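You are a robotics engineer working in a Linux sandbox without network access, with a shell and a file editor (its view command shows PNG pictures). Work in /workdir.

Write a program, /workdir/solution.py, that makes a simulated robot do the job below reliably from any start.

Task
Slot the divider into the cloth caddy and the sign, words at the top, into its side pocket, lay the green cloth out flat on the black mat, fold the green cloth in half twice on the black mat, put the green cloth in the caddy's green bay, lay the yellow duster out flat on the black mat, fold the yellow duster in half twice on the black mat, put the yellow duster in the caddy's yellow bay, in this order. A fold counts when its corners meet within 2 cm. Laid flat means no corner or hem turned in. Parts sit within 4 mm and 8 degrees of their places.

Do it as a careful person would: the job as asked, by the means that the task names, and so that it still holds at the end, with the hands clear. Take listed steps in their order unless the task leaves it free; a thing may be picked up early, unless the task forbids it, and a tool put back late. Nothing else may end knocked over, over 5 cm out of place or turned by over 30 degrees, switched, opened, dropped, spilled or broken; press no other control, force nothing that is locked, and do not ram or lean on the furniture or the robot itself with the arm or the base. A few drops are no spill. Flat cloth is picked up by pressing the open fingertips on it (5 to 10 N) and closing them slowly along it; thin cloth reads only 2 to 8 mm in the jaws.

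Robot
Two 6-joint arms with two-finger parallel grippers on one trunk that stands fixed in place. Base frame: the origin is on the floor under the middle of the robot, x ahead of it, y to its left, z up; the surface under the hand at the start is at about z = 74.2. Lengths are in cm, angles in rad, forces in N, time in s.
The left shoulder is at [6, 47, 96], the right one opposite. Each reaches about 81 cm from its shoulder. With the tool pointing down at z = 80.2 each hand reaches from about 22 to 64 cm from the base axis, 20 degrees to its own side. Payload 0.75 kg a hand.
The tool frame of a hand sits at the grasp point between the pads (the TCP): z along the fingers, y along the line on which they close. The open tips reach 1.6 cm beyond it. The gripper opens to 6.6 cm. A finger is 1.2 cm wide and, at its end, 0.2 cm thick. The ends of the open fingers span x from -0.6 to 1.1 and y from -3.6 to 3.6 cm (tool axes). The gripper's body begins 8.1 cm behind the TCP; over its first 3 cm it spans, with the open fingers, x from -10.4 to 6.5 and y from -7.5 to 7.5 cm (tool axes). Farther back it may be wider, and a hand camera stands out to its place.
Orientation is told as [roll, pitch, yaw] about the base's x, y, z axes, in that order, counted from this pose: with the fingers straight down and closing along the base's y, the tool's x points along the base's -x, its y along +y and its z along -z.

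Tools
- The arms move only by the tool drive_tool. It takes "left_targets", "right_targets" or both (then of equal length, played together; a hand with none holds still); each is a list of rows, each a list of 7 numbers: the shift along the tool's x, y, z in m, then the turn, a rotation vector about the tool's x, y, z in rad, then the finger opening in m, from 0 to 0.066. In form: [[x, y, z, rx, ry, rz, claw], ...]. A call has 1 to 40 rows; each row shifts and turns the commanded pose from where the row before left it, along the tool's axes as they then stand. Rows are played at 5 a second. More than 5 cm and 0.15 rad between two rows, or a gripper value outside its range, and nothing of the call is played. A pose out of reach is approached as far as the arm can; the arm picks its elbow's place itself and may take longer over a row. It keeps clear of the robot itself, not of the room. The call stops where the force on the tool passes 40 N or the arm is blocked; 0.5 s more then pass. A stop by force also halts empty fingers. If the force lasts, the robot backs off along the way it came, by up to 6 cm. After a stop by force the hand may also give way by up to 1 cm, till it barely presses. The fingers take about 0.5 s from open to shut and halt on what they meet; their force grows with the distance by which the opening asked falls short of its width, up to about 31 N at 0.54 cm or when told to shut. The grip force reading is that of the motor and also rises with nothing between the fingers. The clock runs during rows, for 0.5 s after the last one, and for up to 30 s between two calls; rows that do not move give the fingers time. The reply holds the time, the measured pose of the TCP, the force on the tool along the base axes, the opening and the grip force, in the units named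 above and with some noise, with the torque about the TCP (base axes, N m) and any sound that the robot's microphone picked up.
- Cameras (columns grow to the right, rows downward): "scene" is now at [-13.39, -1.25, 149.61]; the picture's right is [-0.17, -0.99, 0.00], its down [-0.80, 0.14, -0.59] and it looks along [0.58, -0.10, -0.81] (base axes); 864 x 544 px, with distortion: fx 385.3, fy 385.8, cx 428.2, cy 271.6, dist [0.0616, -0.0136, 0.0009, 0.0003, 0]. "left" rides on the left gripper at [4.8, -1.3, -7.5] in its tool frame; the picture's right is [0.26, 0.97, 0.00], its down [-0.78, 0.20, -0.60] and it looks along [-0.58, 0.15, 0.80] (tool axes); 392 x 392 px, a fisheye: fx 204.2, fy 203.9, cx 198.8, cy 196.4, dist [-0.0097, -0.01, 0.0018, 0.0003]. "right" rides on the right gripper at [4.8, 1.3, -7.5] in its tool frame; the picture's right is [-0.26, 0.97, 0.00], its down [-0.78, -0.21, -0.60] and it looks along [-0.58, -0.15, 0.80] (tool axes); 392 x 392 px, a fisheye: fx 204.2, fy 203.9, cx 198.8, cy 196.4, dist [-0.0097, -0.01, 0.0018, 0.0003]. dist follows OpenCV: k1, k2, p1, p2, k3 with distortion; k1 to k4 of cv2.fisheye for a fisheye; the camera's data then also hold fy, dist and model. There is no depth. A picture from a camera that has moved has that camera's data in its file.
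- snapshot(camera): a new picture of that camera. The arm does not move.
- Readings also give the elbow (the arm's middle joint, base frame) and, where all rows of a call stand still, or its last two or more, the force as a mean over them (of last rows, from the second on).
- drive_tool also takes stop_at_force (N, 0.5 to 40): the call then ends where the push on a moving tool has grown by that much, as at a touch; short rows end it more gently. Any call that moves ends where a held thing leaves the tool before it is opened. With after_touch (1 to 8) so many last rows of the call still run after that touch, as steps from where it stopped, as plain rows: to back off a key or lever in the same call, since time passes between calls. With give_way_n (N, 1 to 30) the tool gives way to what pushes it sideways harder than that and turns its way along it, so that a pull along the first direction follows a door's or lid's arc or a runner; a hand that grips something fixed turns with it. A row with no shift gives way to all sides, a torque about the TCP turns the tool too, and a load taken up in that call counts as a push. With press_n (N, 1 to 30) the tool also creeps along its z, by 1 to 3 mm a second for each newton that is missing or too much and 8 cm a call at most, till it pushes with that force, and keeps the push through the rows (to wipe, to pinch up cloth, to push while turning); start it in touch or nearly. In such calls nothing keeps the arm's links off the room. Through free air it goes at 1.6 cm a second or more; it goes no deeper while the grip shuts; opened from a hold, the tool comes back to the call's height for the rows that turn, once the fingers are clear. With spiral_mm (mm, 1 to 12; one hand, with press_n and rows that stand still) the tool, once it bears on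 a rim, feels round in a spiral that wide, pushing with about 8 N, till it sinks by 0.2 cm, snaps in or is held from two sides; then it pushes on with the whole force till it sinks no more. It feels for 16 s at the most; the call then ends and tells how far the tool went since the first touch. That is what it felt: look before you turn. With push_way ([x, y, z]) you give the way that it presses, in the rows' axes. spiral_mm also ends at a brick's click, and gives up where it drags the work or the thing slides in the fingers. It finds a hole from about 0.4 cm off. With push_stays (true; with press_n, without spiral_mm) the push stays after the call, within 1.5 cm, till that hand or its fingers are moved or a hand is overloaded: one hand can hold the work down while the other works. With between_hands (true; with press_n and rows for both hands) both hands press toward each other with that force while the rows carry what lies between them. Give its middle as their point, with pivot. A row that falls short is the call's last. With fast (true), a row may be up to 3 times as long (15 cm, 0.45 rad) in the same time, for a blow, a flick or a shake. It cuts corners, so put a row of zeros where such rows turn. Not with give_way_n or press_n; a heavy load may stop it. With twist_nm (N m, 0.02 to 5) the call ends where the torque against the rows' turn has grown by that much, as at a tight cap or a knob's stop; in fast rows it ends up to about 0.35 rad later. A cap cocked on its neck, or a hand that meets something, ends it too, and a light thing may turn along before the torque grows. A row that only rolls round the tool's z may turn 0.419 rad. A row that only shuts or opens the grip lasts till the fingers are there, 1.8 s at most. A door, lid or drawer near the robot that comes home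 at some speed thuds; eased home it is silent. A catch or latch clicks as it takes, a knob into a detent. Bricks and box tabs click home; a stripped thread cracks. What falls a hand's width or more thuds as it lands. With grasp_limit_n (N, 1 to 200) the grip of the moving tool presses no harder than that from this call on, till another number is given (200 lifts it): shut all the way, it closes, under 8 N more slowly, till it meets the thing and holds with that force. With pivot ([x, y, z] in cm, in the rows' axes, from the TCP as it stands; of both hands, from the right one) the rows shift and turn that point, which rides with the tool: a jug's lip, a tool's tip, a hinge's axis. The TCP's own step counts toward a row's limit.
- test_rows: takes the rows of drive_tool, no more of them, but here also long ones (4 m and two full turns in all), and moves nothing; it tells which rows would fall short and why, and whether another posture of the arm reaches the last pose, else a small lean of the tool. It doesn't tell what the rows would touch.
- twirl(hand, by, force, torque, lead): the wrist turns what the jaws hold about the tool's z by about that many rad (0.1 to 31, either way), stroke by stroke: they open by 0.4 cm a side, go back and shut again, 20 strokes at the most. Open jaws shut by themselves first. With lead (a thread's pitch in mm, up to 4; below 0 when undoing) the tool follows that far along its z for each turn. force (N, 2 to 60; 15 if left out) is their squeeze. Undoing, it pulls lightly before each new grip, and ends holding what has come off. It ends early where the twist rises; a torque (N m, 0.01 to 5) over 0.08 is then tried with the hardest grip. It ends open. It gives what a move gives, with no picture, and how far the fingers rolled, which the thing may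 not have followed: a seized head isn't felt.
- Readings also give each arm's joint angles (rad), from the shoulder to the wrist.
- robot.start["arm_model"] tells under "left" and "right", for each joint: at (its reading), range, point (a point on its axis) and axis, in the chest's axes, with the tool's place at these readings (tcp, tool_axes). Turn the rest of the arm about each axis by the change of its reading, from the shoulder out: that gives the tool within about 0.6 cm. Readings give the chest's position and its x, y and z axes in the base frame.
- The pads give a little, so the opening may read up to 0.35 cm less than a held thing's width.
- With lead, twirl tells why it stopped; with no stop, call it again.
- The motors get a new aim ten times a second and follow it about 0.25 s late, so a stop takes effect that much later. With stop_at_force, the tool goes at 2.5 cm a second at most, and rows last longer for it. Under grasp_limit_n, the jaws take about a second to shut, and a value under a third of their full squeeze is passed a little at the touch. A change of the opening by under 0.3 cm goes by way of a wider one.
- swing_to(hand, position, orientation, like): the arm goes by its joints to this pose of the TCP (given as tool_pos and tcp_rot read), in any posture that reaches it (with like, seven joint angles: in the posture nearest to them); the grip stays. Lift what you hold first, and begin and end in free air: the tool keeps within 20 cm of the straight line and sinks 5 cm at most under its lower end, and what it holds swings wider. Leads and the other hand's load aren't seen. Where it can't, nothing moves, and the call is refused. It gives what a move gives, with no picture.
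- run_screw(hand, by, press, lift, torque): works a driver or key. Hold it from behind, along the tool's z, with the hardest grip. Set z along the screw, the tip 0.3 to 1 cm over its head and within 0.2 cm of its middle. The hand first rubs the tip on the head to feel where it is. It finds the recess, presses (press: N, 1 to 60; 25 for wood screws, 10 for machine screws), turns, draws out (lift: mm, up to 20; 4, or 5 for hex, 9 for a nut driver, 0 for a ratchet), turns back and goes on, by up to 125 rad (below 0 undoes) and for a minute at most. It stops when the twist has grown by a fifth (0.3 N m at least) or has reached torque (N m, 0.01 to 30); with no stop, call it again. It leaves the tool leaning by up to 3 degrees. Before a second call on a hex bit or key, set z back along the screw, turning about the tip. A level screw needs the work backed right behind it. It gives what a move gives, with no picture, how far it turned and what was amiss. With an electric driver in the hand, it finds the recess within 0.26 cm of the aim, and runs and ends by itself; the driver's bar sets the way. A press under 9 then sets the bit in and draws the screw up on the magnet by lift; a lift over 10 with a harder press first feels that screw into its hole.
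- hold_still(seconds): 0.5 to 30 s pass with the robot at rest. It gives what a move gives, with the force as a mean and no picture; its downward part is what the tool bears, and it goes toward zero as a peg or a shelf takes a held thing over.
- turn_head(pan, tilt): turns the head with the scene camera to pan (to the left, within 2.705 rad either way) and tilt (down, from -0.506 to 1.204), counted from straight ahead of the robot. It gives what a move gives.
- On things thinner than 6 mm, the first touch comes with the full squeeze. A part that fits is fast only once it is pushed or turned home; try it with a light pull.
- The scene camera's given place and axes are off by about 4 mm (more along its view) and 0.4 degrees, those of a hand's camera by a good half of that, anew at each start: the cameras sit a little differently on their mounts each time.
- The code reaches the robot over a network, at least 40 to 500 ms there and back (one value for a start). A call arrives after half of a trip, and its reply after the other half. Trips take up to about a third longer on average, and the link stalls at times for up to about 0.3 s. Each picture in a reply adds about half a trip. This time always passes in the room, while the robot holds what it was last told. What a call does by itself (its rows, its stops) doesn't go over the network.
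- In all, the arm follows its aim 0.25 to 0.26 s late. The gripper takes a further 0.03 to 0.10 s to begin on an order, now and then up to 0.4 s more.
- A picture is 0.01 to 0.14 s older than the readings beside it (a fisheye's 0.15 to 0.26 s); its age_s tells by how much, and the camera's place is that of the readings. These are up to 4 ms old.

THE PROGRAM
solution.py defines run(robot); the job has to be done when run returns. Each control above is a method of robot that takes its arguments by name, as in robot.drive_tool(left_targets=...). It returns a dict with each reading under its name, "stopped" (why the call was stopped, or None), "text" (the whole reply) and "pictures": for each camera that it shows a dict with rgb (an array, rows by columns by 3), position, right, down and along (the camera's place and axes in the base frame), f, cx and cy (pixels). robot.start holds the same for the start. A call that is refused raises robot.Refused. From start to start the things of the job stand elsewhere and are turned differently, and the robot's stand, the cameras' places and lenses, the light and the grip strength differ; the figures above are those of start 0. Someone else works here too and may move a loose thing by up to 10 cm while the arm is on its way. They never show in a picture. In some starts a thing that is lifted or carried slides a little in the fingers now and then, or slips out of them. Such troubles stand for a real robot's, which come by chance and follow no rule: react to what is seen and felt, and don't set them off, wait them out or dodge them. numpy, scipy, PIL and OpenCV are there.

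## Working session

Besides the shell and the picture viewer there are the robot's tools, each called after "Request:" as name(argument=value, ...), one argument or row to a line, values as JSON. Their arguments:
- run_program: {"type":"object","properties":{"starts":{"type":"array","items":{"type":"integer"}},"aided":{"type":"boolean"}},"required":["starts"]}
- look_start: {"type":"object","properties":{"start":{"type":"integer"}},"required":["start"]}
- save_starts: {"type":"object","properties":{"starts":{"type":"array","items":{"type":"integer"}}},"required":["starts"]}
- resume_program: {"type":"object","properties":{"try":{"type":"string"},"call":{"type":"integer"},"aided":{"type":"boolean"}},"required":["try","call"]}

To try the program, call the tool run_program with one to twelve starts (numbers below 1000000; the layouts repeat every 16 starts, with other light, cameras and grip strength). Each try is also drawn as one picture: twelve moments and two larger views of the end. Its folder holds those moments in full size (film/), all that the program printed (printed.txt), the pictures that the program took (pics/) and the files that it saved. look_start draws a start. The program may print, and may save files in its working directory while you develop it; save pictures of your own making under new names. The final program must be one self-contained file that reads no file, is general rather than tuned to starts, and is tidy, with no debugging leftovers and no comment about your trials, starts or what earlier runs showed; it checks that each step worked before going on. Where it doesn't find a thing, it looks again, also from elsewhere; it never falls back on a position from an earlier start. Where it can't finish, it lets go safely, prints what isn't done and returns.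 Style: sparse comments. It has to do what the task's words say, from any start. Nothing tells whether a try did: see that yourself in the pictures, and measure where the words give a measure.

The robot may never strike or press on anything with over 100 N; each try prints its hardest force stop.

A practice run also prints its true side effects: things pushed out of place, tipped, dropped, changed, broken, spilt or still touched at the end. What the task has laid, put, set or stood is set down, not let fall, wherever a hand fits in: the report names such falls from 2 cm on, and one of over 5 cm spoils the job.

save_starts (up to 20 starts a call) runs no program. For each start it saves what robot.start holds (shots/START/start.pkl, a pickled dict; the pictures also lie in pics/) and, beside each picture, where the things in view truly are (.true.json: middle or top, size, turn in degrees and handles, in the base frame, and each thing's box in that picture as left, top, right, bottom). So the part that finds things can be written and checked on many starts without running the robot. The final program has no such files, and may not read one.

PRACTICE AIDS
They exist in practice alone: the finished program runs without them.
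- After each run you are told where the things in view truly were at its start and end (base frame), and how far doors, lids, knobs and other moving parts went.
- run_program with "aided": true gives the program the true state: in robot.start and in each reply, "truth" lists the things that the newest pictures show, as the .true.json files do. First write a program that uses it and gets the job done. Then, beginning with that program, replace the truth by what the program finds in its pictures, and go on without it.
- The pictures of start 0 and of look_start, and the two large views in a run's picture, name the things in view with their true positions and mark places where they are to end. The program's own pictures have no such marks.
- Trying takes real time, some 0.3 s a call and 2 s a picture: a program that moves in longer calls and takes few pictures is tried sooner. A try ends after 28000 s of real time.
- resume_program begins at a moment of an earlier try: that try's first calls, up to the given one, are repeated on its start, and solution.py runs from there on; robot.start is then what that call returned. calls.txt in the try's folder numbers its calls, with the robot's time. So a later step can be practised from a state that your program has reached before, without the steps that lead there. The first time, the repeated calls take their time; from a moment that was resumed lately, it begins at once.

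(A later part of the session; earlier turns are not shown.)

Request:
run_program(
  starts=[162,163,164,165,166,167,168,169,170,171,172,173],
  aided=false,
)

```text
start 162: the program ran to its end; ended at 2940 s after 1524 calls; force stops 1, the hardest at 55 N; side effects: none; picture: runs/099_start162/film.png
truly, at the start (base frame, cm): red divider middle [54.6, -0.7, 76.7], turned -90.0 degrees; white sign middle [50.0, 8.1, 77.7], turned -125.0 degrees; green cloth middle [38.3, 35.3, 77.0], its own corners [[44.4, 42.5, 74.8], [35.5, 38.2, 74.3], [31.3, 28.3, 74.3], [43.6, 43.6, 78.7]], 19% lying open; black mat top [47.7, 3.5, 74.2], turned -90.0 degrees; caddy's green bay top [38.4, -26.0, 74.4], turned -90.0 degrees; yellow duster middle [56.7, 34.0, 75.5], its own corners [[58.2, 41.0, 74.1], [60.7, 30.0, 74.1], [59.5, 29.0, 77.2], [52.7, 45.1, 74.2]], 31% lying open; caddy's yellow bay top [57.6, -26.0, 74.4], turned -90.0 degrees
truly, at the end (base frame, cm): red divider middle [55.5, -26.2, 76.9], turned -96.0 degrees; white sign middle [54.4, -36.3, 77.9], turned 175.0 degrees; green cloth middle [46.3, -24.8, 75.7], its own corners [[41.2, -16.5, 75.6], [42.2, -16.0, 74.7], [40.3, -19.2, 76.5], [40.0, -18.3, 75.5]], 26% lying open; black mat top [47.7, 3.5, 74.2], turned -90.0 degrees; caddy's green bay top [45.9, -25.2, 74.4], turned -96.0 degrees; yellow duster middle [64.7, -28.7, 75.0], its own corners [[56.9, -23.1, 74.5], [58.3, -22.9, 75.6], [59.4, -21.7, 74.5], [58.9, -21.9, 74.9]], 26% lying open; caddy's yellow bay top [65.0, -27.1, 74.4], turned -96.0 degrees; cloth caddy middle [55.3, -27.1, 76.0], turned -96.0 degrees
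truly, parts that move: light switch turns from -9 (shut) to 9 (open) degrees: 9 at the start, 9 to 9 on the way, 9 at the end
Done: fit the divider
Done: fit the sign
green cloth: it has caught on a finger; it is laid out again
green cloth: it holds fast to the finger
green cloth: it slipped
green cloth: stopped in row 19 (right hand): the force on the tool passed its limit at 55 N (the readings are from after the stop); the commanded pose is now the measured one
green cloth: it does not lie folded on the mat; it is laid out again
green cloth: it slipped
green cloth: it slipped
green cloth: it does not lie folded on the mat; it is laid out again
green cloth: it slipped
green cloth: it is not where it was seen
Done: lay out, fold and stow the green cloth
yellow duster: it slipped
yellow duster: fold 1 is 0.0 cm too wide; its corners may be more than 2 cm apart
Done: lay out, fold and stow the yellow duster
Done: check that everything has stayed in its place

start 163: the program ran to its end; ended at 3646 s after 1735 calls; force stops 2, the hardest at 40 N; side effects: wipes yellow on the floor; picture: runs/099_start163/film.png
truly, at the start (base frame, cm): red divider middle [53.5, 7.5, 76.7], turned -82.0 degrees; white sign middle [49.8, -9.1, 77.7], turned -130.0 degrees; green cloth middle [37.9, 29.4, 76.9], its own corners [[43.7, 36.2, 74.7], [35.7, 32.0, 74.3], [30.5, 24.0, 74.4], [44.0, 36.7, 76.0]], 19% lying open; black mat top [47.7, 3.5, 74.2], turned -90.0 degrees; caddy's green bay top [38.4, -26.0, 74.4], turned -90.0 degrees; yellow duster middle [56.7, 34.0, 75.5], its own corners [[58.2, 41.0, 74.1], [60.7, 29.9, 74.1], [59.5, 29.0, 77.2], [52.8, 45.1, 74.2]], 31% lying open; caddy's yellow bay top [57.6, -26.0, 74.4], turned -90.0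 degrees; cloth caddy middle [48.0, -27.0, 76.0], turned -90.0 degrees
truly, at the end (base frame, cm): red divider middle [48.0, -26.0, 76.9], turned -90.0 degrees; white sign middle [48.0, -36.3, 77.9], turned -180.0 degrees; green cloth middle [38.2, -26.0, 75.6], its own corners [[32.7, -19.5, 77.2], [31.2, -20.0, 76.4], [30.9, -19.8, 75.0], [32.9, -18.3, 75.1]], 28% lying open; black mat top [47.7, 3.5, 74.2], turned -90.0 degrees; caddy's green bay top [38.4, -26.0, 74.4], turned -90.0 degrees; yellow duster middle [20.6, 13.5, 3.2], its own corners [[5.3, 17.9, 6.3], [23.4, 20.2, 0.3], [31.7, 5.0, 0.1], [22.7, 22.8, 0.1]], 33% lying open; caddy's yellow bay top [57.6, -26.0, 74.4], turned -90.0 degrees; cloth caddy middle [48.0, -27.0, 76.0], turned -90.0 degrees
Done: fit the divider
Done: fit the sign
Done: lay out, fold and stow the green cloth
yellow duster: it slipped
yellow duster: it is not where it was seen
yellow duster: fold 2 is 0.7 cm too wide; it is made again
yellow duster: it does not lie folded on the mat; it is laid out again
yellow duster: fold 1 is 0.0 cm too wide; its corners may be more than 2 cm apart
yellow duster: stopped in row 4 (left hand): the force on the tool passed its limit at 40 N (the readings are from after the stop); the commanded pose is now the measured one
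yellow duster: fold 1 is 0.5 cm too wide; it is made again
yellow duster: it slipped
yellow duster: fold 2 is 0.2 cm too wide; its corners may be more than 2 cm apart
yellow duster: it is out of reach
yellow duster: fold 2 is 0.2 cm too wide; its corners may be more than 2 cm apart
yellow duster: it is out of reach
yellow duster: fold 2 is 0.2 cm too wide; its corners may be more than 2 cm apart
yellow duster: it is out of reach
yellow duster: it does not lie folded on the mat; it is laid out again
yellow duster: stopped in row 7 (left hand): the force on the tool passed its limit at 40 N (the readings are from after the stop); the commanded pose is now the measured one
yellow duster: fold 1 is 0.9 cm too wide; it is made again
yellow duster: it does not lie folded on the mat; it is laid out again
yellow duster: fold 2 is 2.2 cm too wide; it is made again
Stopped: Trouble('the cloth is nowhere in sight')
Not done: lay out, fold and stow the yellow duster
Not done: check that everything has stayed in its place

start 164: the program ran to its end; ended at 1486 s after 726 calls; force stops 0; side effects: none; picture: runs/099_start164/film.png
truly, at the start (base frame, cm): red divider middle [50.3, -5.5, 76.7], turned -102.0 degrees; white sign middle [47.8, -19.6, 77.7], turned -121.0 degrees; green cloth middle [38.2, 26.7, 76.8], its own corners [[44.0, 34.8, 75.1], [35.4, 30.0, 74.3], [30.8, 21.5, 74.3], [44.9, 33.8, 75.9]], 20% lying open; black mat top [47.7, -6.5, 74.2], turned -90.0 degrees; caddy's green bay top [38.4, -36.0, 74.4], turned -90.0 degrees; yellow duster middle [56.7, 24.0, 75.5], its own corners [[58.2, 31.0, 74.1], [60.7, 20.0, 74.1], [59.5, 19.0, 77.2], [52.7, 35.1, 74.2]], 31% lying open; caddy's yellow bay top [57.6, -36.0, 74.4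], turned -90.0 degrees; cloth caddy middle [48.0, -37.0, 76.0], turned -90.0 degrees
truly, at the end (base frame, cm): red divider middle [48.1, -35.9, 76.9], turned -90.0 degrees; white sign middle [48.1, -46.3, 77.9], turned -179.0 degrees; green cloth middle [38.4, -35.8, 75.6], its own corners [[33.2, -29.2, 76.9], [31.5, -29.4, 75.8], [31.7, -28.8, 74.9], [33.4, -27.5, 75.2]], 29% lying open; black mat top [47.7, -6.5, 74.2], turned -90.0 degrees; caddy's green bay top [38.4, -36.0, 74.4], turned -90.0 degrees; yellow duster middle [57.7, -37.2, 75.0], its own corners [[50.4, -33.2, 76.0], [50.7, -33.0, 75.0], [49.7, -32.1, 75.1], [51.4, -29.7, 74.5]], 27% lying open; caddy's yellow bay top [57.6, -36.0, 74.4], turned -90.0 degrees; cloth caddy middle [48.0, -37.0, 76.0], turned -90.0 degrees
Done: fit the divider
Done: fit the sign
Done: lay out, fold and stow the green cloth
yellow duster: fold 1 is 0.4 cm too wide; it is made again
yellow duster: it slipped
yellow duster: fold 2 is 0.5 cm too wide; it is made again
yellow duster: fold 2 is 1.0 cm too wide; it is made again
Done: lay out, fold and stow the yellow duster
Done: check that everything has stayed in its place

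start 165: the program ran to its end; ended at 778 s after 389 calls; force stops 0; side effects: none; picture: runs/099_start165/film.png
truly, at the start (base frame, cm): red divider middle [43.9, -0.2, 76.7], turned -58.0 degrees; white sign middle [56.0, -16.7, 77.7], turned -87.0 degrees; green cloth middle [33.7, 26.4, 76.7], its own corners [[39.6, 34.0, 74.8], [31.0, 29.6, 74.3], [26.1, 21.7, 74.3], [40.2, 34.3, 76.1]], 20% lying open; black mat top [47.7, -6.5, 74.2], turned -90.0 degrees; caddy's green bay top [38.4, -36.0, 74.4], turned -90.0 degrees; yellow duster middle [59.9, 22.6, 75.5], its own corners [[60.9, 30.7, 74.1], [64.0, 18.6, 74.1], [60.6, 22.3, 78.0], [54.4, 32.9, 74.2]], 29% lying open; caddy's yellow bay top [57.6, -36.0, 74.4], turned -90.0 degrees
truly, at the end (base frame, cm): red divider middle [48.1, -35.9, 76.9], turned -90.0 degrees; white sign middle [48.0, -46.3, 77.9], turned -180.0 degrees; green cloth middle [38.8, -36.1, 75.6], its own corners [[33.4, -28.5, 75.0], [31.4, -30.3, 74.7], [31.2, -30.7, 75.5], [32.7, -29.3, 77.0]], 27% lying open; black mat top [47.7, -6.5, 74.2], turned -90.0 degrees; caddy's green bay top [38.5, -36.0, 74.4], turned -90.0 degrees; yellow duster middle [57.4, -36.2, 74.7], its own corners [[51.5, -30.7, 75.3], [50.3, -30.6, 75.0], [50.7, -29.0, 74.6], [51.1, -28.6, 74.5]], 28% lying open; caddy's yellow bay top [57.7, -36.0, 74.4], turned -90.0 degrees; cloth caddy middle [48.1, -37.0, 76.0], turned -90.0 degrees
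Done: fit the divider
Done: fit the sign
green cloth: fold 2 is 0.7 cm too wide; it is made again
green cloth: fold 2 is 0.3 cm too wide; its corners may be more than 2 cm apart
Done: lay out, fold and stow the green cloth
Done: lay out, fold and stow the yellow duster
Done: check that everything has stayed in its place

start 166: the program ran to its end; ended at 2971 s after 1552 calls; force stops 4, the hardest at 46 N; side effects: none; picture: runs/099_start166/film.png
truly, at the start (base frame, cm): red divider middle [54.7, -0.6, 76.7], turned -116.0 degrees; white sign middle [42.1, -18.2, 77.7], turned -108.0 degrees; green cloth middle [37.4, 25.9, 76.9], its own corners [[43.6, 32.7, 74.4], [35.0, 28.3, 74.3], [30.1, 21.3, 74.7], [41.3, 35.4, 78.7]], 20% lying open; black mat top [47.7, -6.5, 74.2], turned -90.0 degrees; caddy's green bay top [38.4, -36.0, 74.4], turned -90.0 degrees; yellow duster middle [56.7, 24.0, 75.5], its own corners [[58.2, 31.0, 74.1], [60.7, 20.0, 74.1], [59.5, 19.0, 77.2], [52.7, 35.1, 74.2]], 31% lying open; caddy's yellow bay top [57.6, -36.0, 74.4], turned -90.0 degrees; cloth caddy middle [48.0, -37.0, 76.0], turned -90.0 degrees
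truly, at the end (base frame, cm): red divider middle [48.1, -35.9, 76.9], turned -90.0 degrees; white sign middle [48.1, -46.4, 77.9], turned -180.0 degrees; green cloth middle [39.4, -35.1, 75.6], its own corners [[34.2, -28.5, 76.6], [34.4, -27.2, 75.7], [32.4, -27.9, 75.5], [34.0, -28.0, 75.9]], 28% lying open; black mat top [47.7, -6.5, 74.2], turned -90.0 degrees; caddy's green bay top [38.4, -36.0, 74.4], turned -90.0 degrees; yellow duster middle [57.9, -36.0, 75.0], its own corners [[50.9, -29.8, 75.1], [52.2, -29.9, 76.0], [52.1, -29.9, 76.3], [52.8, -27.7, 74.5]], 26% lying open; caddy's yellow bay top [57.6, -36.0, 74.4], turned -90.0 degrees; cloth caddy middle [48.0, -37.0, 76.0], turned -90.0 degrees
Done: fit the divider
Done: fit the sign
green cloth: it slipped
green cloth: fold 2 is 1.1 cm too wide; it is made again
green cloth: it slipped
green cloth: it has caught on a finger; it is laid out again
green cloth: it holds fast to the finger
green cloth: it has caught on a finger; it is laid out again
green cloth: it slipped
green cloth: it has caught on a finger; it is laid out again
green cloth: it slipped
green cloth: it has caught on a finger; it is laid out again
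green cloth: it slipped
green cloth: it slipped
green cloth: it slipped
green cloth: it slipped
green cloth: stopped in row 1 (right hand): the force on the tool passed its limit at 40 N (the readings are from after the stop); the commanded pose is now the measured one
green cloth: stopped in row 1 (right hand): the force on the tool passed its limit at 40 N (the readings are from after the stop); the commanded pose is now the measured one
green cloth: stopped in row 3 (right hand): the force on the tool passed its limit at 40 N (the readings are from after the stop); the commanded pose is now the measured one
green cloth: it slipped
green cloth: fold 2 is 0.9 cm too wide; it is made again
green cloth: it is not where it was seen
Done: lay out, fold and stow the green cloth
yellow duster: fold 1 is 0.1 cm too wide; its corners may be more than 2 cm apart
yellow duster: fold 2 is 0.8 cm too wide; it is made again
yellow duster: fold 2 is 0.5 cm too wide; it is made again
yellow duster: fold 2 is 1.0 cm too wide; it is made again
yellow duster: it slipped
yellow duster: fold 2 is 0.8 cm too wide; it is made again
yellow duster: it slipped
Done: lay out, fold and stow the yellow duster
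Done: check that everything has stayed in its place

start 167: the program ran to its end; ended at 2476 s after 997 calls; force stops 0; side effects: none; picture: runs/099_start167/film.png
truly, at the start (base frame, cm): red divider middle [51.0, -12.0, 76.7], turned -112.0 degrees; white sign middle [42.6, -7.8, 77.7], turned -126.0 degrees; green cloth middle [38.4, 17.8, 77.0], its own corners [[44.5, 24.8, 74.5], [35.7, 19.9, 74.3], [31.2, 13.0, 74.5], [42.3, 27.3, 79.6]], 20% lying open; caddy's green bay top [38.4, -36.0, 74.4], turned -90.0 degrees; yellow duster middle [56.7, 24.0, 75.5], its own corners [[58.2, 31.0, 74.1], [60.7, 19.9, 74.1], [59.5, 19.0, 77.2], [52.8, 35.1, 74.2]], 31% lying open; caddy's yellow bay top [57.6, -36.0, 74.4], turned -90.0 degrees; cloth caddy middle [48.0, -37.0, 76.0], turned -90.0 degrees
truly, at the end (base frame, cm): red divider middle [48.1, -35.9, 76.9], turned -90.0 degrees; white sign middle [48.1, -46.3, 77.9], turned 180.0 degrees; green cloth middle [38.1, -36.2, 75.6], its own corners [[30.1, -31.5, 75.7], [30.0, -30.9, 75.0], [32.0, -29.0, 74.7], [31.8, -30.3, 75.9]], 28% lying open; black mat top [47.7, -6.5, 74.2], turned -90.0 degrees; caddy's green bay top [38.4, -36.0, 74.4], turned -90.0 degrees; yellow duster middle [57.9, -36.6, 74.9], its own corners [[50.6, -32.0, 75.0], [51.4, -32.2, 76.8], [51.9, -28.3, 74.5], [51.3, -29.8, 74.5]], 28% lying open; caddy's yellow bay top [57.6, -36.0, 74.4], turned -90.0 degrees; cloth caddy middle [48.0, -37.0, 76.0], turned -90.0 degrees
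Done: fit the divider
Done: fit the sign
green cloth: fold 1 is 0.0 cm too wide; its corners may be more than 2 cm apart
Done: lay out, fold and stow the green cloth
yellow duster: fold 2 is 0.1 cm too wide; its corners may be more than 2 cm apart
yellow duster: it does not lie folded in its bay; it is laid out again
yellow duster: fold 1 is 0.5 cm too wide; it is made again
yellow duster: fold 2 is 1.5 cm too wide; it is made again
yellow duster: fold 1 is 1.0 cm too wide; it is made again
Done: lay out, fold and stow the yellow duster
Done: check that everything has stayed in its place

start 168: the program ran to its end; ended at 1673 s after 865 calls; force stops 0; side effects: none; picture: runs/099_start168/film.png
truly, at the start (base frame, cm): red divider middle [52.8, -5.1, 76.7], turned -94.0 degrees; white sign middle [48.5, 0.2, 77.7], turned -69.0 degrees; green cloth middle [34.3, 30.0, 76.9], its own corners [[40.6, 36.7, 74.5], [31.8, 32.2, 74.3], [26.2, 25.2, 74.9], [38.2, 39.3, 77.9]], 20% lying open; black mat top [47.7, -1.5, 74.2], turned -90.0 degrees; caddy's green bay top [38.4, -31.0, 74.4], turned -90.0 degrees; yellow duster middle [63.1, 30.5, 75.7], its own corners [[66.1, 37.8, 74.1], [66.4, 25.7, 74.1], [62.4, 30.7, 77.0], [60.3, 42.1, 74.3]], 31% lying open; caddy's yellow bay top [57.6, -31.0, 74.4], turned -90.0 degrees
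truly, at the end (base frame, cm): red divider middle [48.1, -31.0, 76.9], turned -90.0 degrees; white sign middle [48.1, -41.4, 77.9], turned -180.0 degrees; green cloth middle [38.8, -30.9, 75.6], its own corners [[32.7, -23.4, 75.0], [32.2, -25.7, 75.1], [32.2, -24.9, 76.3], [34.0, -23.8, 76.4]], 27% lying open; black mat top [47.7, -1.5, 74.2], turned -90.0 degrees; caddy's green bay top [38.4, -31.0, 74.4], turned -90.0 degrees; yellow duster middle [58.1, -33.9, 75.4], its own corners [[51.2, -28.9, 74.5], [49.7, -32.1, 74.5], [50.2, -30.6, 75.7], [50.2, -31.2, 75.5]], 23% lying open; caddy's yellow bay top [57.6, -31.1, 74.4], turned -90.0 degrees; cloth caddy middle [48.0, -32.1, 76.0], turned -90.0 degrees
Done: fit the divider
Done: fit the sign
green cloth: it slipped
green cloth: fold 2 is 1.0 cm too wide; it is made again
green cloth: fold 2 is 0.1 cm too wide; its corners may be more than 2 cm apart
Done: lay out, fold and stow the green cloth
yellow duster: fold 2 is 1.2 cm too wide; it is made again
yellow duster: it slipped
Done: lay out, fold and stow the yellow duster
Done: check that everything has stayed in its place

start 169: the program ran to its end; ended at 2029 s after 881 calls; force stops 0; side effects: none; picture: runs/099_start169/film.png
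truly, at the start (base frame, cm): red divider middle [57.9, -12.5, 76.7], turned -65.0 degrees; white sign middle [49.6, -6.8, 77.7], turned -86.0 degrees; green cloth middle [34.9, 25.7, 76.9], its own corners [[38.7, 34.0, 74.7], [31.5, 27.7, 74.3], [29.7, 17.9, 74.3], [35.9, 35.7, 77.7]], 19% lying open; black mat top [47.7, -6.5, 74.2], turned -90.0 degrees; caddy's green bay top [38.4, -36.0, 74.4], turned -90.0 degrees; yellow duster middle [56.7, 24.0, 75.5], its own corners [[58.2, 31.0, 74.1], [60.7, 19.9, 74.1], [59.5, 19.0, 77.2], [52.8, 35.1, 74.2]], 31% lying open; caddy's yellow bay top [57.6, -36.0, 74.4], turned -90.0 degrees
truly, at the end (base frame, cm): red divider middle [48.1, -35.9, 76.9], turned -90.0 degrees; white sign middle [48.1, -46.3, 77.9], turned -180.0 degrees; green cloth middle [38.7, -36.2, 75.6], its own corners [[32.9, -27.4, 74.8], [33.2, -30.2, 76.9], [31.9, -31.4, 76.0], [31.0, -30.2, 75.0]], 29% lying open; black mat top [47.7, -6.5, 74.2], turned -90.0 degrees; caddy's green bay top [38.4, -36.0, 74.4], turned -90.0 degrees; yellow duster middle [56.9, -36.6, 74.9], its own corners [[49.1, -31.4, 74.7], [50.9, -29.2, 75.5], [51.3, -28.6, 75.1], [49.6, -33.2, 76.3]], 28% lying open; caddy's yellow bay top [57.6, -36.0, 74.4], turned -90.0 degrees; cloth caddy middle [48.0, -37.0, 76.0], turned -90.0 degrees
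Done: fit the divider
Done: fit the sign
green cloth: it has caught on a finger; it is laid out again
green cloth: it holds fast to the finger
Done: lay out, fold and stow the green cloth
yellow duster: fold 1 is 0.3 cm too wide; it is made again
yellow duster: fold 2 is 1.9 cm too wide; it is made again
yellow duster: fold 2 is 2.2 cm too wide; it is made again
yellow duster: fold 2 is 1.1 cm too wide; it is made again
yellow duster: fold 2 is 0.2 cm too wide; its corners may be more than 2 cm apart
Done: lay out, fold and stow the yellow duster
Done: check that everything has stayed in its place

start 170: the program ran to its end; ended at 850 s after 425 calls; force stops 0; side effects: none; picture: runs/099_start170/film.png
truly, at the start (base frame, cm): red divider middle [53.1, -14.4, 76.7], turned -117.0 degrees; white sign middle [37.4, -13.2, 77.7], turned -107.0 degrees; green cloth middle [35.9, 27.9, 77.1], its own corners [[40.4, 35.6, 74.7], [33.0, 29.7, 74.3], [29.6, 21.7, 74.5], [40.9, 36.5, 77.8]], 19% lying open; black mat top [47.7, -6.5, 74.2], turned -90.0 degrees; caddy's green bay top [38.4, -36.0, 74.4], turned -90.0 degrees; yellow duster middle [56.7, 24.0, 75.5], its own corners [[58.2, 31.0, 74.1], [60.7, 19.9, 74.1], [59.5, 19.0, 77.2], [52.8, 35.1, 74.2]], 31% lying open; caddy's yellow bay top [57.6, -36.0, 74.4], turned -90.0 degrees; cloth caddy middle [48.0, -37.0, 76.0], turned -90.0 degrees
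truly, at the end (base frame, cm): red divider middle [48.0, -35.9, 76.9], turned -90.0 degrees; white sign middle [48.0, -46.4, 77.9], turned -180.0 degrees; green cloth middle [38.8, -35.8, 75.6], its own corners [[31.3, -30.2, 75.1], [32.5, -28.8, 74.9], [34.6, -27.4, 75.0], [32.8, -28.9, 76.3]], 29% lying open; black mat top [47.7, -6.5, 74.2], turned -90.0 degrees; caddy's green bay top [38.4, -36.0, 74.4], turned -90.0 degrees; yellow duster middle [57.7, -37.8, 75.1], its own corners [[50.8, -33.3, 75.9], [50.6, -33.0, 75.4], [50.0, -32.0, 75.1], [50.7, -31.7, 75.1]], 25% lying open; caddy's yellow bay top [57.6, -36.0, 74.4], turned -90.0 degrees; cloth caddy middle [48.0, -37.0, 76.0], turned -90.0 degrees
Done: fit the divider
Done: fit the sign
green cloth: fold 2 is 0.4 cm too wide; its corners may be more than 2 cm apart
Done: lay out, fold and stow the green cloth
yellow duster: it slipped
yellow duster: it slipped
Done: lay out, fold and stow the yellow duster
Done: check that everything has stayed in its place

start 171: the program ran to its end; ended at 3832 s after 1763 calls; force stops 2, the hardest at 41 N; side effects: none; picture: runs/099_start171/film.png
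truly, at the start (base frame, cm): red divider middle [44.3, -0.7, 76.7], turned -91.0 degrees; white sign middle [54.5, -16.9, 77.7], turned -75.0 degrees; green cloth middle [37.9, 28.5, 77.0], its own corners [[42.5, 36.0, 74.4], [34.8, 30.4, 74.3], [31.6, 21.8, 74.3], [40.4, 38.1, 77.6]], 18% lying open; black mat top [47.7, -6.5, 74.2], turned -90.0 degrees; caddy's green bay top [38.4, -36.0, 74.4], turned -90.0 degrees; yellow duster middle [56.7, 24.0, 75.5], its own corners [[58.2, 31.0, 74.1], [60.7, 19.9, 74.1], [59.5, 19.0, 77.2], [52.8, 35.1, 74.2]], 31% lying open; caddy's yellow bay top [57.6, -36.0, 74.4], turned -90.0 degrees
truly, at the end (base frame, cm): red divider middle [48.1, -35.9, 76.9], turned -90.0 degrees; white sign middle [48.0, -46.3, 77.9], turned 180.0 degrees; green cloth middle [39.0, -36.0, 75.6], its own corners [[34.5, -27.3, 75.2], [33.6, -29.1, 76.3], [33.5, -29.4, 75.8], [31.8, -29.0, 75.0]], 29% lying open; black mat top [47.7, -6.5, 74.2], turned -90.0 degrees; caddy's green bay top [38.4, -36.0, 74.4], turned -90.0 degrees; yellow duster middle [50.5, -6.3, 74.9], its own corners [[36.4, -3.2, 74.4], [58.7, 7.9, 76.7], [42.7, -7.6, 74.3], [50.3, -19.8, 74.4]], 55% lying open; caddy's yellow bay top [57.6, -36.0, 74.4], turned -90.0 degrees; cloth caddy middle [48.0, -37.0, 76.0], turned -90.0 degrees
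Done: fit the divider
Done: fit the sign
green cloth: fold 2 is 1.2 cm too wide; it is made again
green cloth: it slipped
green cloth: it does not lie folded on the mat; it is laid out again
green cloth: it slipped
green cloth: it slipped
green cloth: fold 2 is 0.4 cm too wide; its corners may be more than 2 cm apart
Done: lay out, fold and stow the green cloth
yellow duster: fold 2 is 0.8 cm too wide; it is made again
yellow duster: fold 1 is 0.0 cm too wide; its corners may be more than 2 cm apart
yellow duster: fold 2 is 1.8 cm too wide; it is made again
yellow duster: fold 2 is 2.6 cm too wide; it is made again
yellow duster: fold 2 is 2.2 cm too wide; it is made again
yellow duster: fold 2 is 2.0 cm too wide; it is made again
yellow duster: stopped in row 3 (left hand): the force on the tool passed its limit at 40 N (the readings are from after the stop); the commanded pose is now the measured one
yellow duster: fold 2 is 0.5 cm too wide; it is made again
yellow duster: it slipped
yellow duster: it slipped
yellow duster: fold 1 is 0.5 cm too wide; its corners may be more than 2 cm apart
yellow duster: it does not lie folded on the mat; it is laid out again
yellow duster: it slipped
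yellow duster: it slipped
yellow duster: stopped in row 1 (left hand): the force on the tool passed its limit at 41 N (the readings are from after the stop); the commanded pose is now the measured one
Stopped: Trouble('the yellow duster could not be folded and stowed')
Not done: lay out, fold and stow the yellow duster
Not done: check that everything has stayed in its place

start 172: the program ran to its end; ended at 615 s after 292 calls; force stops 8, the hardest at 40 N; side effects: wipes green is still touched; picture: runs/099_start172/film.png
truly, at the start (base frame, cm): red divider middle [54.9, -1.1, 76.7], turned -95.0 degrees; white sign middle [53.3, -18.8, 77.7], turned -119.0 degrees; green cloth middle [38.3, 17.8, 76.9], its own corners [[44.6, 23.9, 74.6], [36.1, 20.5, 74.3], [30.8, 12.3, 74.5], [44.4, 26.4, 77.9]], 19% lying open; black mat top [47.7, -6.5, 74.2], turned -90.0 degrees; caddy's green bay top [38.4, -36.0, 74.4], turned -90.0 degrees; yellow duster middle [56.7, 24.0, 75.5], its own corners [[58.2, 31.0, 74.1], [60.7, 20.0, 74.1], [59.5, 19.0, 77.2], [52.7, 35.1, 74.2]], 31% lying open; caddy's yellow bay top [57.6, -36.0, 74.4], turned -90.0 degrees; cloth caddy middle [48.0, -37.0, 76.0], turned -90.0 degrees
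truly, at the end (base frame, cm): red divider middle [47.9, -36.4, 76.9], turned -89.0 degrees; white sign middle [48.1, -46.5, 77.9], turned -180.0 degrees; green cloth middle [27.2, -47.0, 88.0], its own corners [[21.4, -51.5, 93.7], [25.1, -52.7, 90.6], [28.1, -49.0, 74.3], [32.1, -42.1, 74.7]], 15% lying open; black mat top [47.7, -6.5, 74.2], turned -90.0 degrees; caddy's green bay top [38.4, -36.4, 74.4], turned -90.0 degrees; yellow duster middle [56.7, 24.0, 75.5], its own corners [[58.2, 31.0, 74.1], [60.7, 20.0, 74.1], [59.5, 19.1, 77.2], [52.7, 35.1, 74.2]], 31% lying open; caddy's yellow bay top [57.6, -36.2, 74.4], turned -90.0 degrees; cloth caddy middle [48.0, -37.3, 76.0], turned -90.0 degrees
Done: fit the divider
Done: fit the sign
green cloth: it has caught on a finger; it is laid out again
green cloth: it holds fast to the finger
green cloth: it has caught on a finger; it is laid out again
green cloth: stopped in row 12 (left hand): the force on the tool passed its limit at 40 N (the readings are from after the stop); the commanded pose is now the measured one
green cloth: it has caught on a finger; it is laid out again
green cloth: stopped in row 4 (right hand): the force on the tool passed its limit at 40 N (the readings are from after the stop); the commanded pose is now the measured one
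green cloth: it has caught on a finger; it is laid out again
green cloth: stopped in row 12 (left hand): the force on the tool passed its limit at 40 N (the readings are from after the stop); the commanded pose is now the measured one
green cloth: it has caught on a finger; it is laid out again
green cloth: stopped in row 12 (left hand): the force on the tool passed its limit at 40 N (the readings are from after the stop); the commanded pose is now the measured one
green cloth: it has caught on a finger; it is laid out again
green cloth: stopped in row 4 (right hand): the force on the tool passed its limit at 40 N (the readings are from after the stop); the commanded pose is now the measured one
green cloth: it has caught on a finger; it is laid out again
Stopped: Trouble('the cloth does not come off the finger')
Not done: lay out, fold and stow the green cloth
Not done: lay out, fold and stow the yellow duster
Not done: check that everything has stayed in its place

start 173: the program ran to its end; ended at 3837 s after 1860 calls; force stops 1, the hardest at 40 N; side effects: none; picture: runs/099_start173/film.png
truly, at the start (base frame, cm): red divider middle [47.3, 8.9, 76.7], turned -74.0 degrees; white sign middle [39.6, -7.8, 77.7], turned -89.0 degrees; green cloth middle [35.8, 35.8, 76.9], its own corners [[39.2, 44.3, 74.5], [32.0, 37.4, 74.3], [30.4, 28.5, 74.3], [37.3, 45.7, 78.0]], 19% lying open; black mat top [47.7, 3.5, 74.2], turned -90.0 degrees; caddy's green bay top [38.4, -26.0, 74.4], turned -90.0 degrees; yellow duster middle [62.2, 33.0, 75.6], its own corners [[64.2, 41.1, 74.1], [66.0, 28.5, 74.1], [61.8, 31.9, 77.7], [58.2, 44.5, 74.1]], 33% lying open; caddy's yellow bay top [57.6, -26.0, 74.4], turned -90.0 degrees; cloth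 caddy middle [48.0, -27.0, 76.0], turned -90.0 degrees
truly, at the end (base frame, cm): red divider middle [48.0, -26.1, 76.9], turned -90.0 degrees; white sign middle [48.0, -36.3, 77.9], turned -180.0 degrees; green cloth middle [39.7, -26.5, 75.6], its own corners [[34.7, -18.4, 75.2], [32.3, -20.2, 74.9], [34.0, -19.7, 75.6], [34.0, -19.6, 76.7]], 28% lying open; black mat top [47.7, 3.5, 74.2], turned -90.0 degrees; caddy's green bay top [38.4, -26.0, 74.4], turned -90.0 degrees; yellow duster middle [54.7, -1.0, 74.9], its own corners [[59.2, 17.6, 75.7], [52.9, -6.1, 74.3], [52.5, -16.6, 74.5], [46.7, -2.6, 75.1]], 38% lying open; caddy's yellow bay top [57.6, -26.0, 74.4], turned -90.0 degrees; cloth caddy middle [48.0, -27.0, 76.0], turned -90.0 degrees
Done: fit the divider
Done: fit the sign
green cloth: it does not lie folded on the mat; it is laid out again
green cloth: it does not lie folded on the mat; it is laid out again
green cloth: it slipped
green cloth: it slipped
green cloth: stopped in row 3 (left hand): the force on the tool passed its limit at 40 N (the readings are from after the stop) (hand on the other arm); the commanded pose is now the measured one
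green cloth: fold 2 is 0.6 cm too wide; it is made again
green cloth: fold 2 is 0.1 cm too wide; its corners may be more than 2 cm apart
Done: lay out, fold and stow the green cloth
yellow duster: fold 2 is 0.6 cm too wide; it is made again
yellow duster: fold 1 is 0.0 cm too wide; its corners may be more than 2 cm apart
yellow duster: fold 2 is 0.8 cm too wide; it is made again
yellow duster: fold 1 is 0.8 cm too wide; it is made again
yellow duster: it slipped
yellow duster: it slipped
Stopped: Trouble('the yellow duster could not be folded and stowed')
Not done: lay out, fold and stow the yellow duster
Not done: check that everything has stayed in its place
```

```bash
cd /workdir && cmp solution.py dev/old/solution_099.py && echo same && python -m py_compile solution.py && echo compiles && wc -l solution.py && grep -nE "open\(|pickle|np\.load|imread|imwrite|truth" solution.py | head
```

```text
same
compiles
2257 solution.py
```

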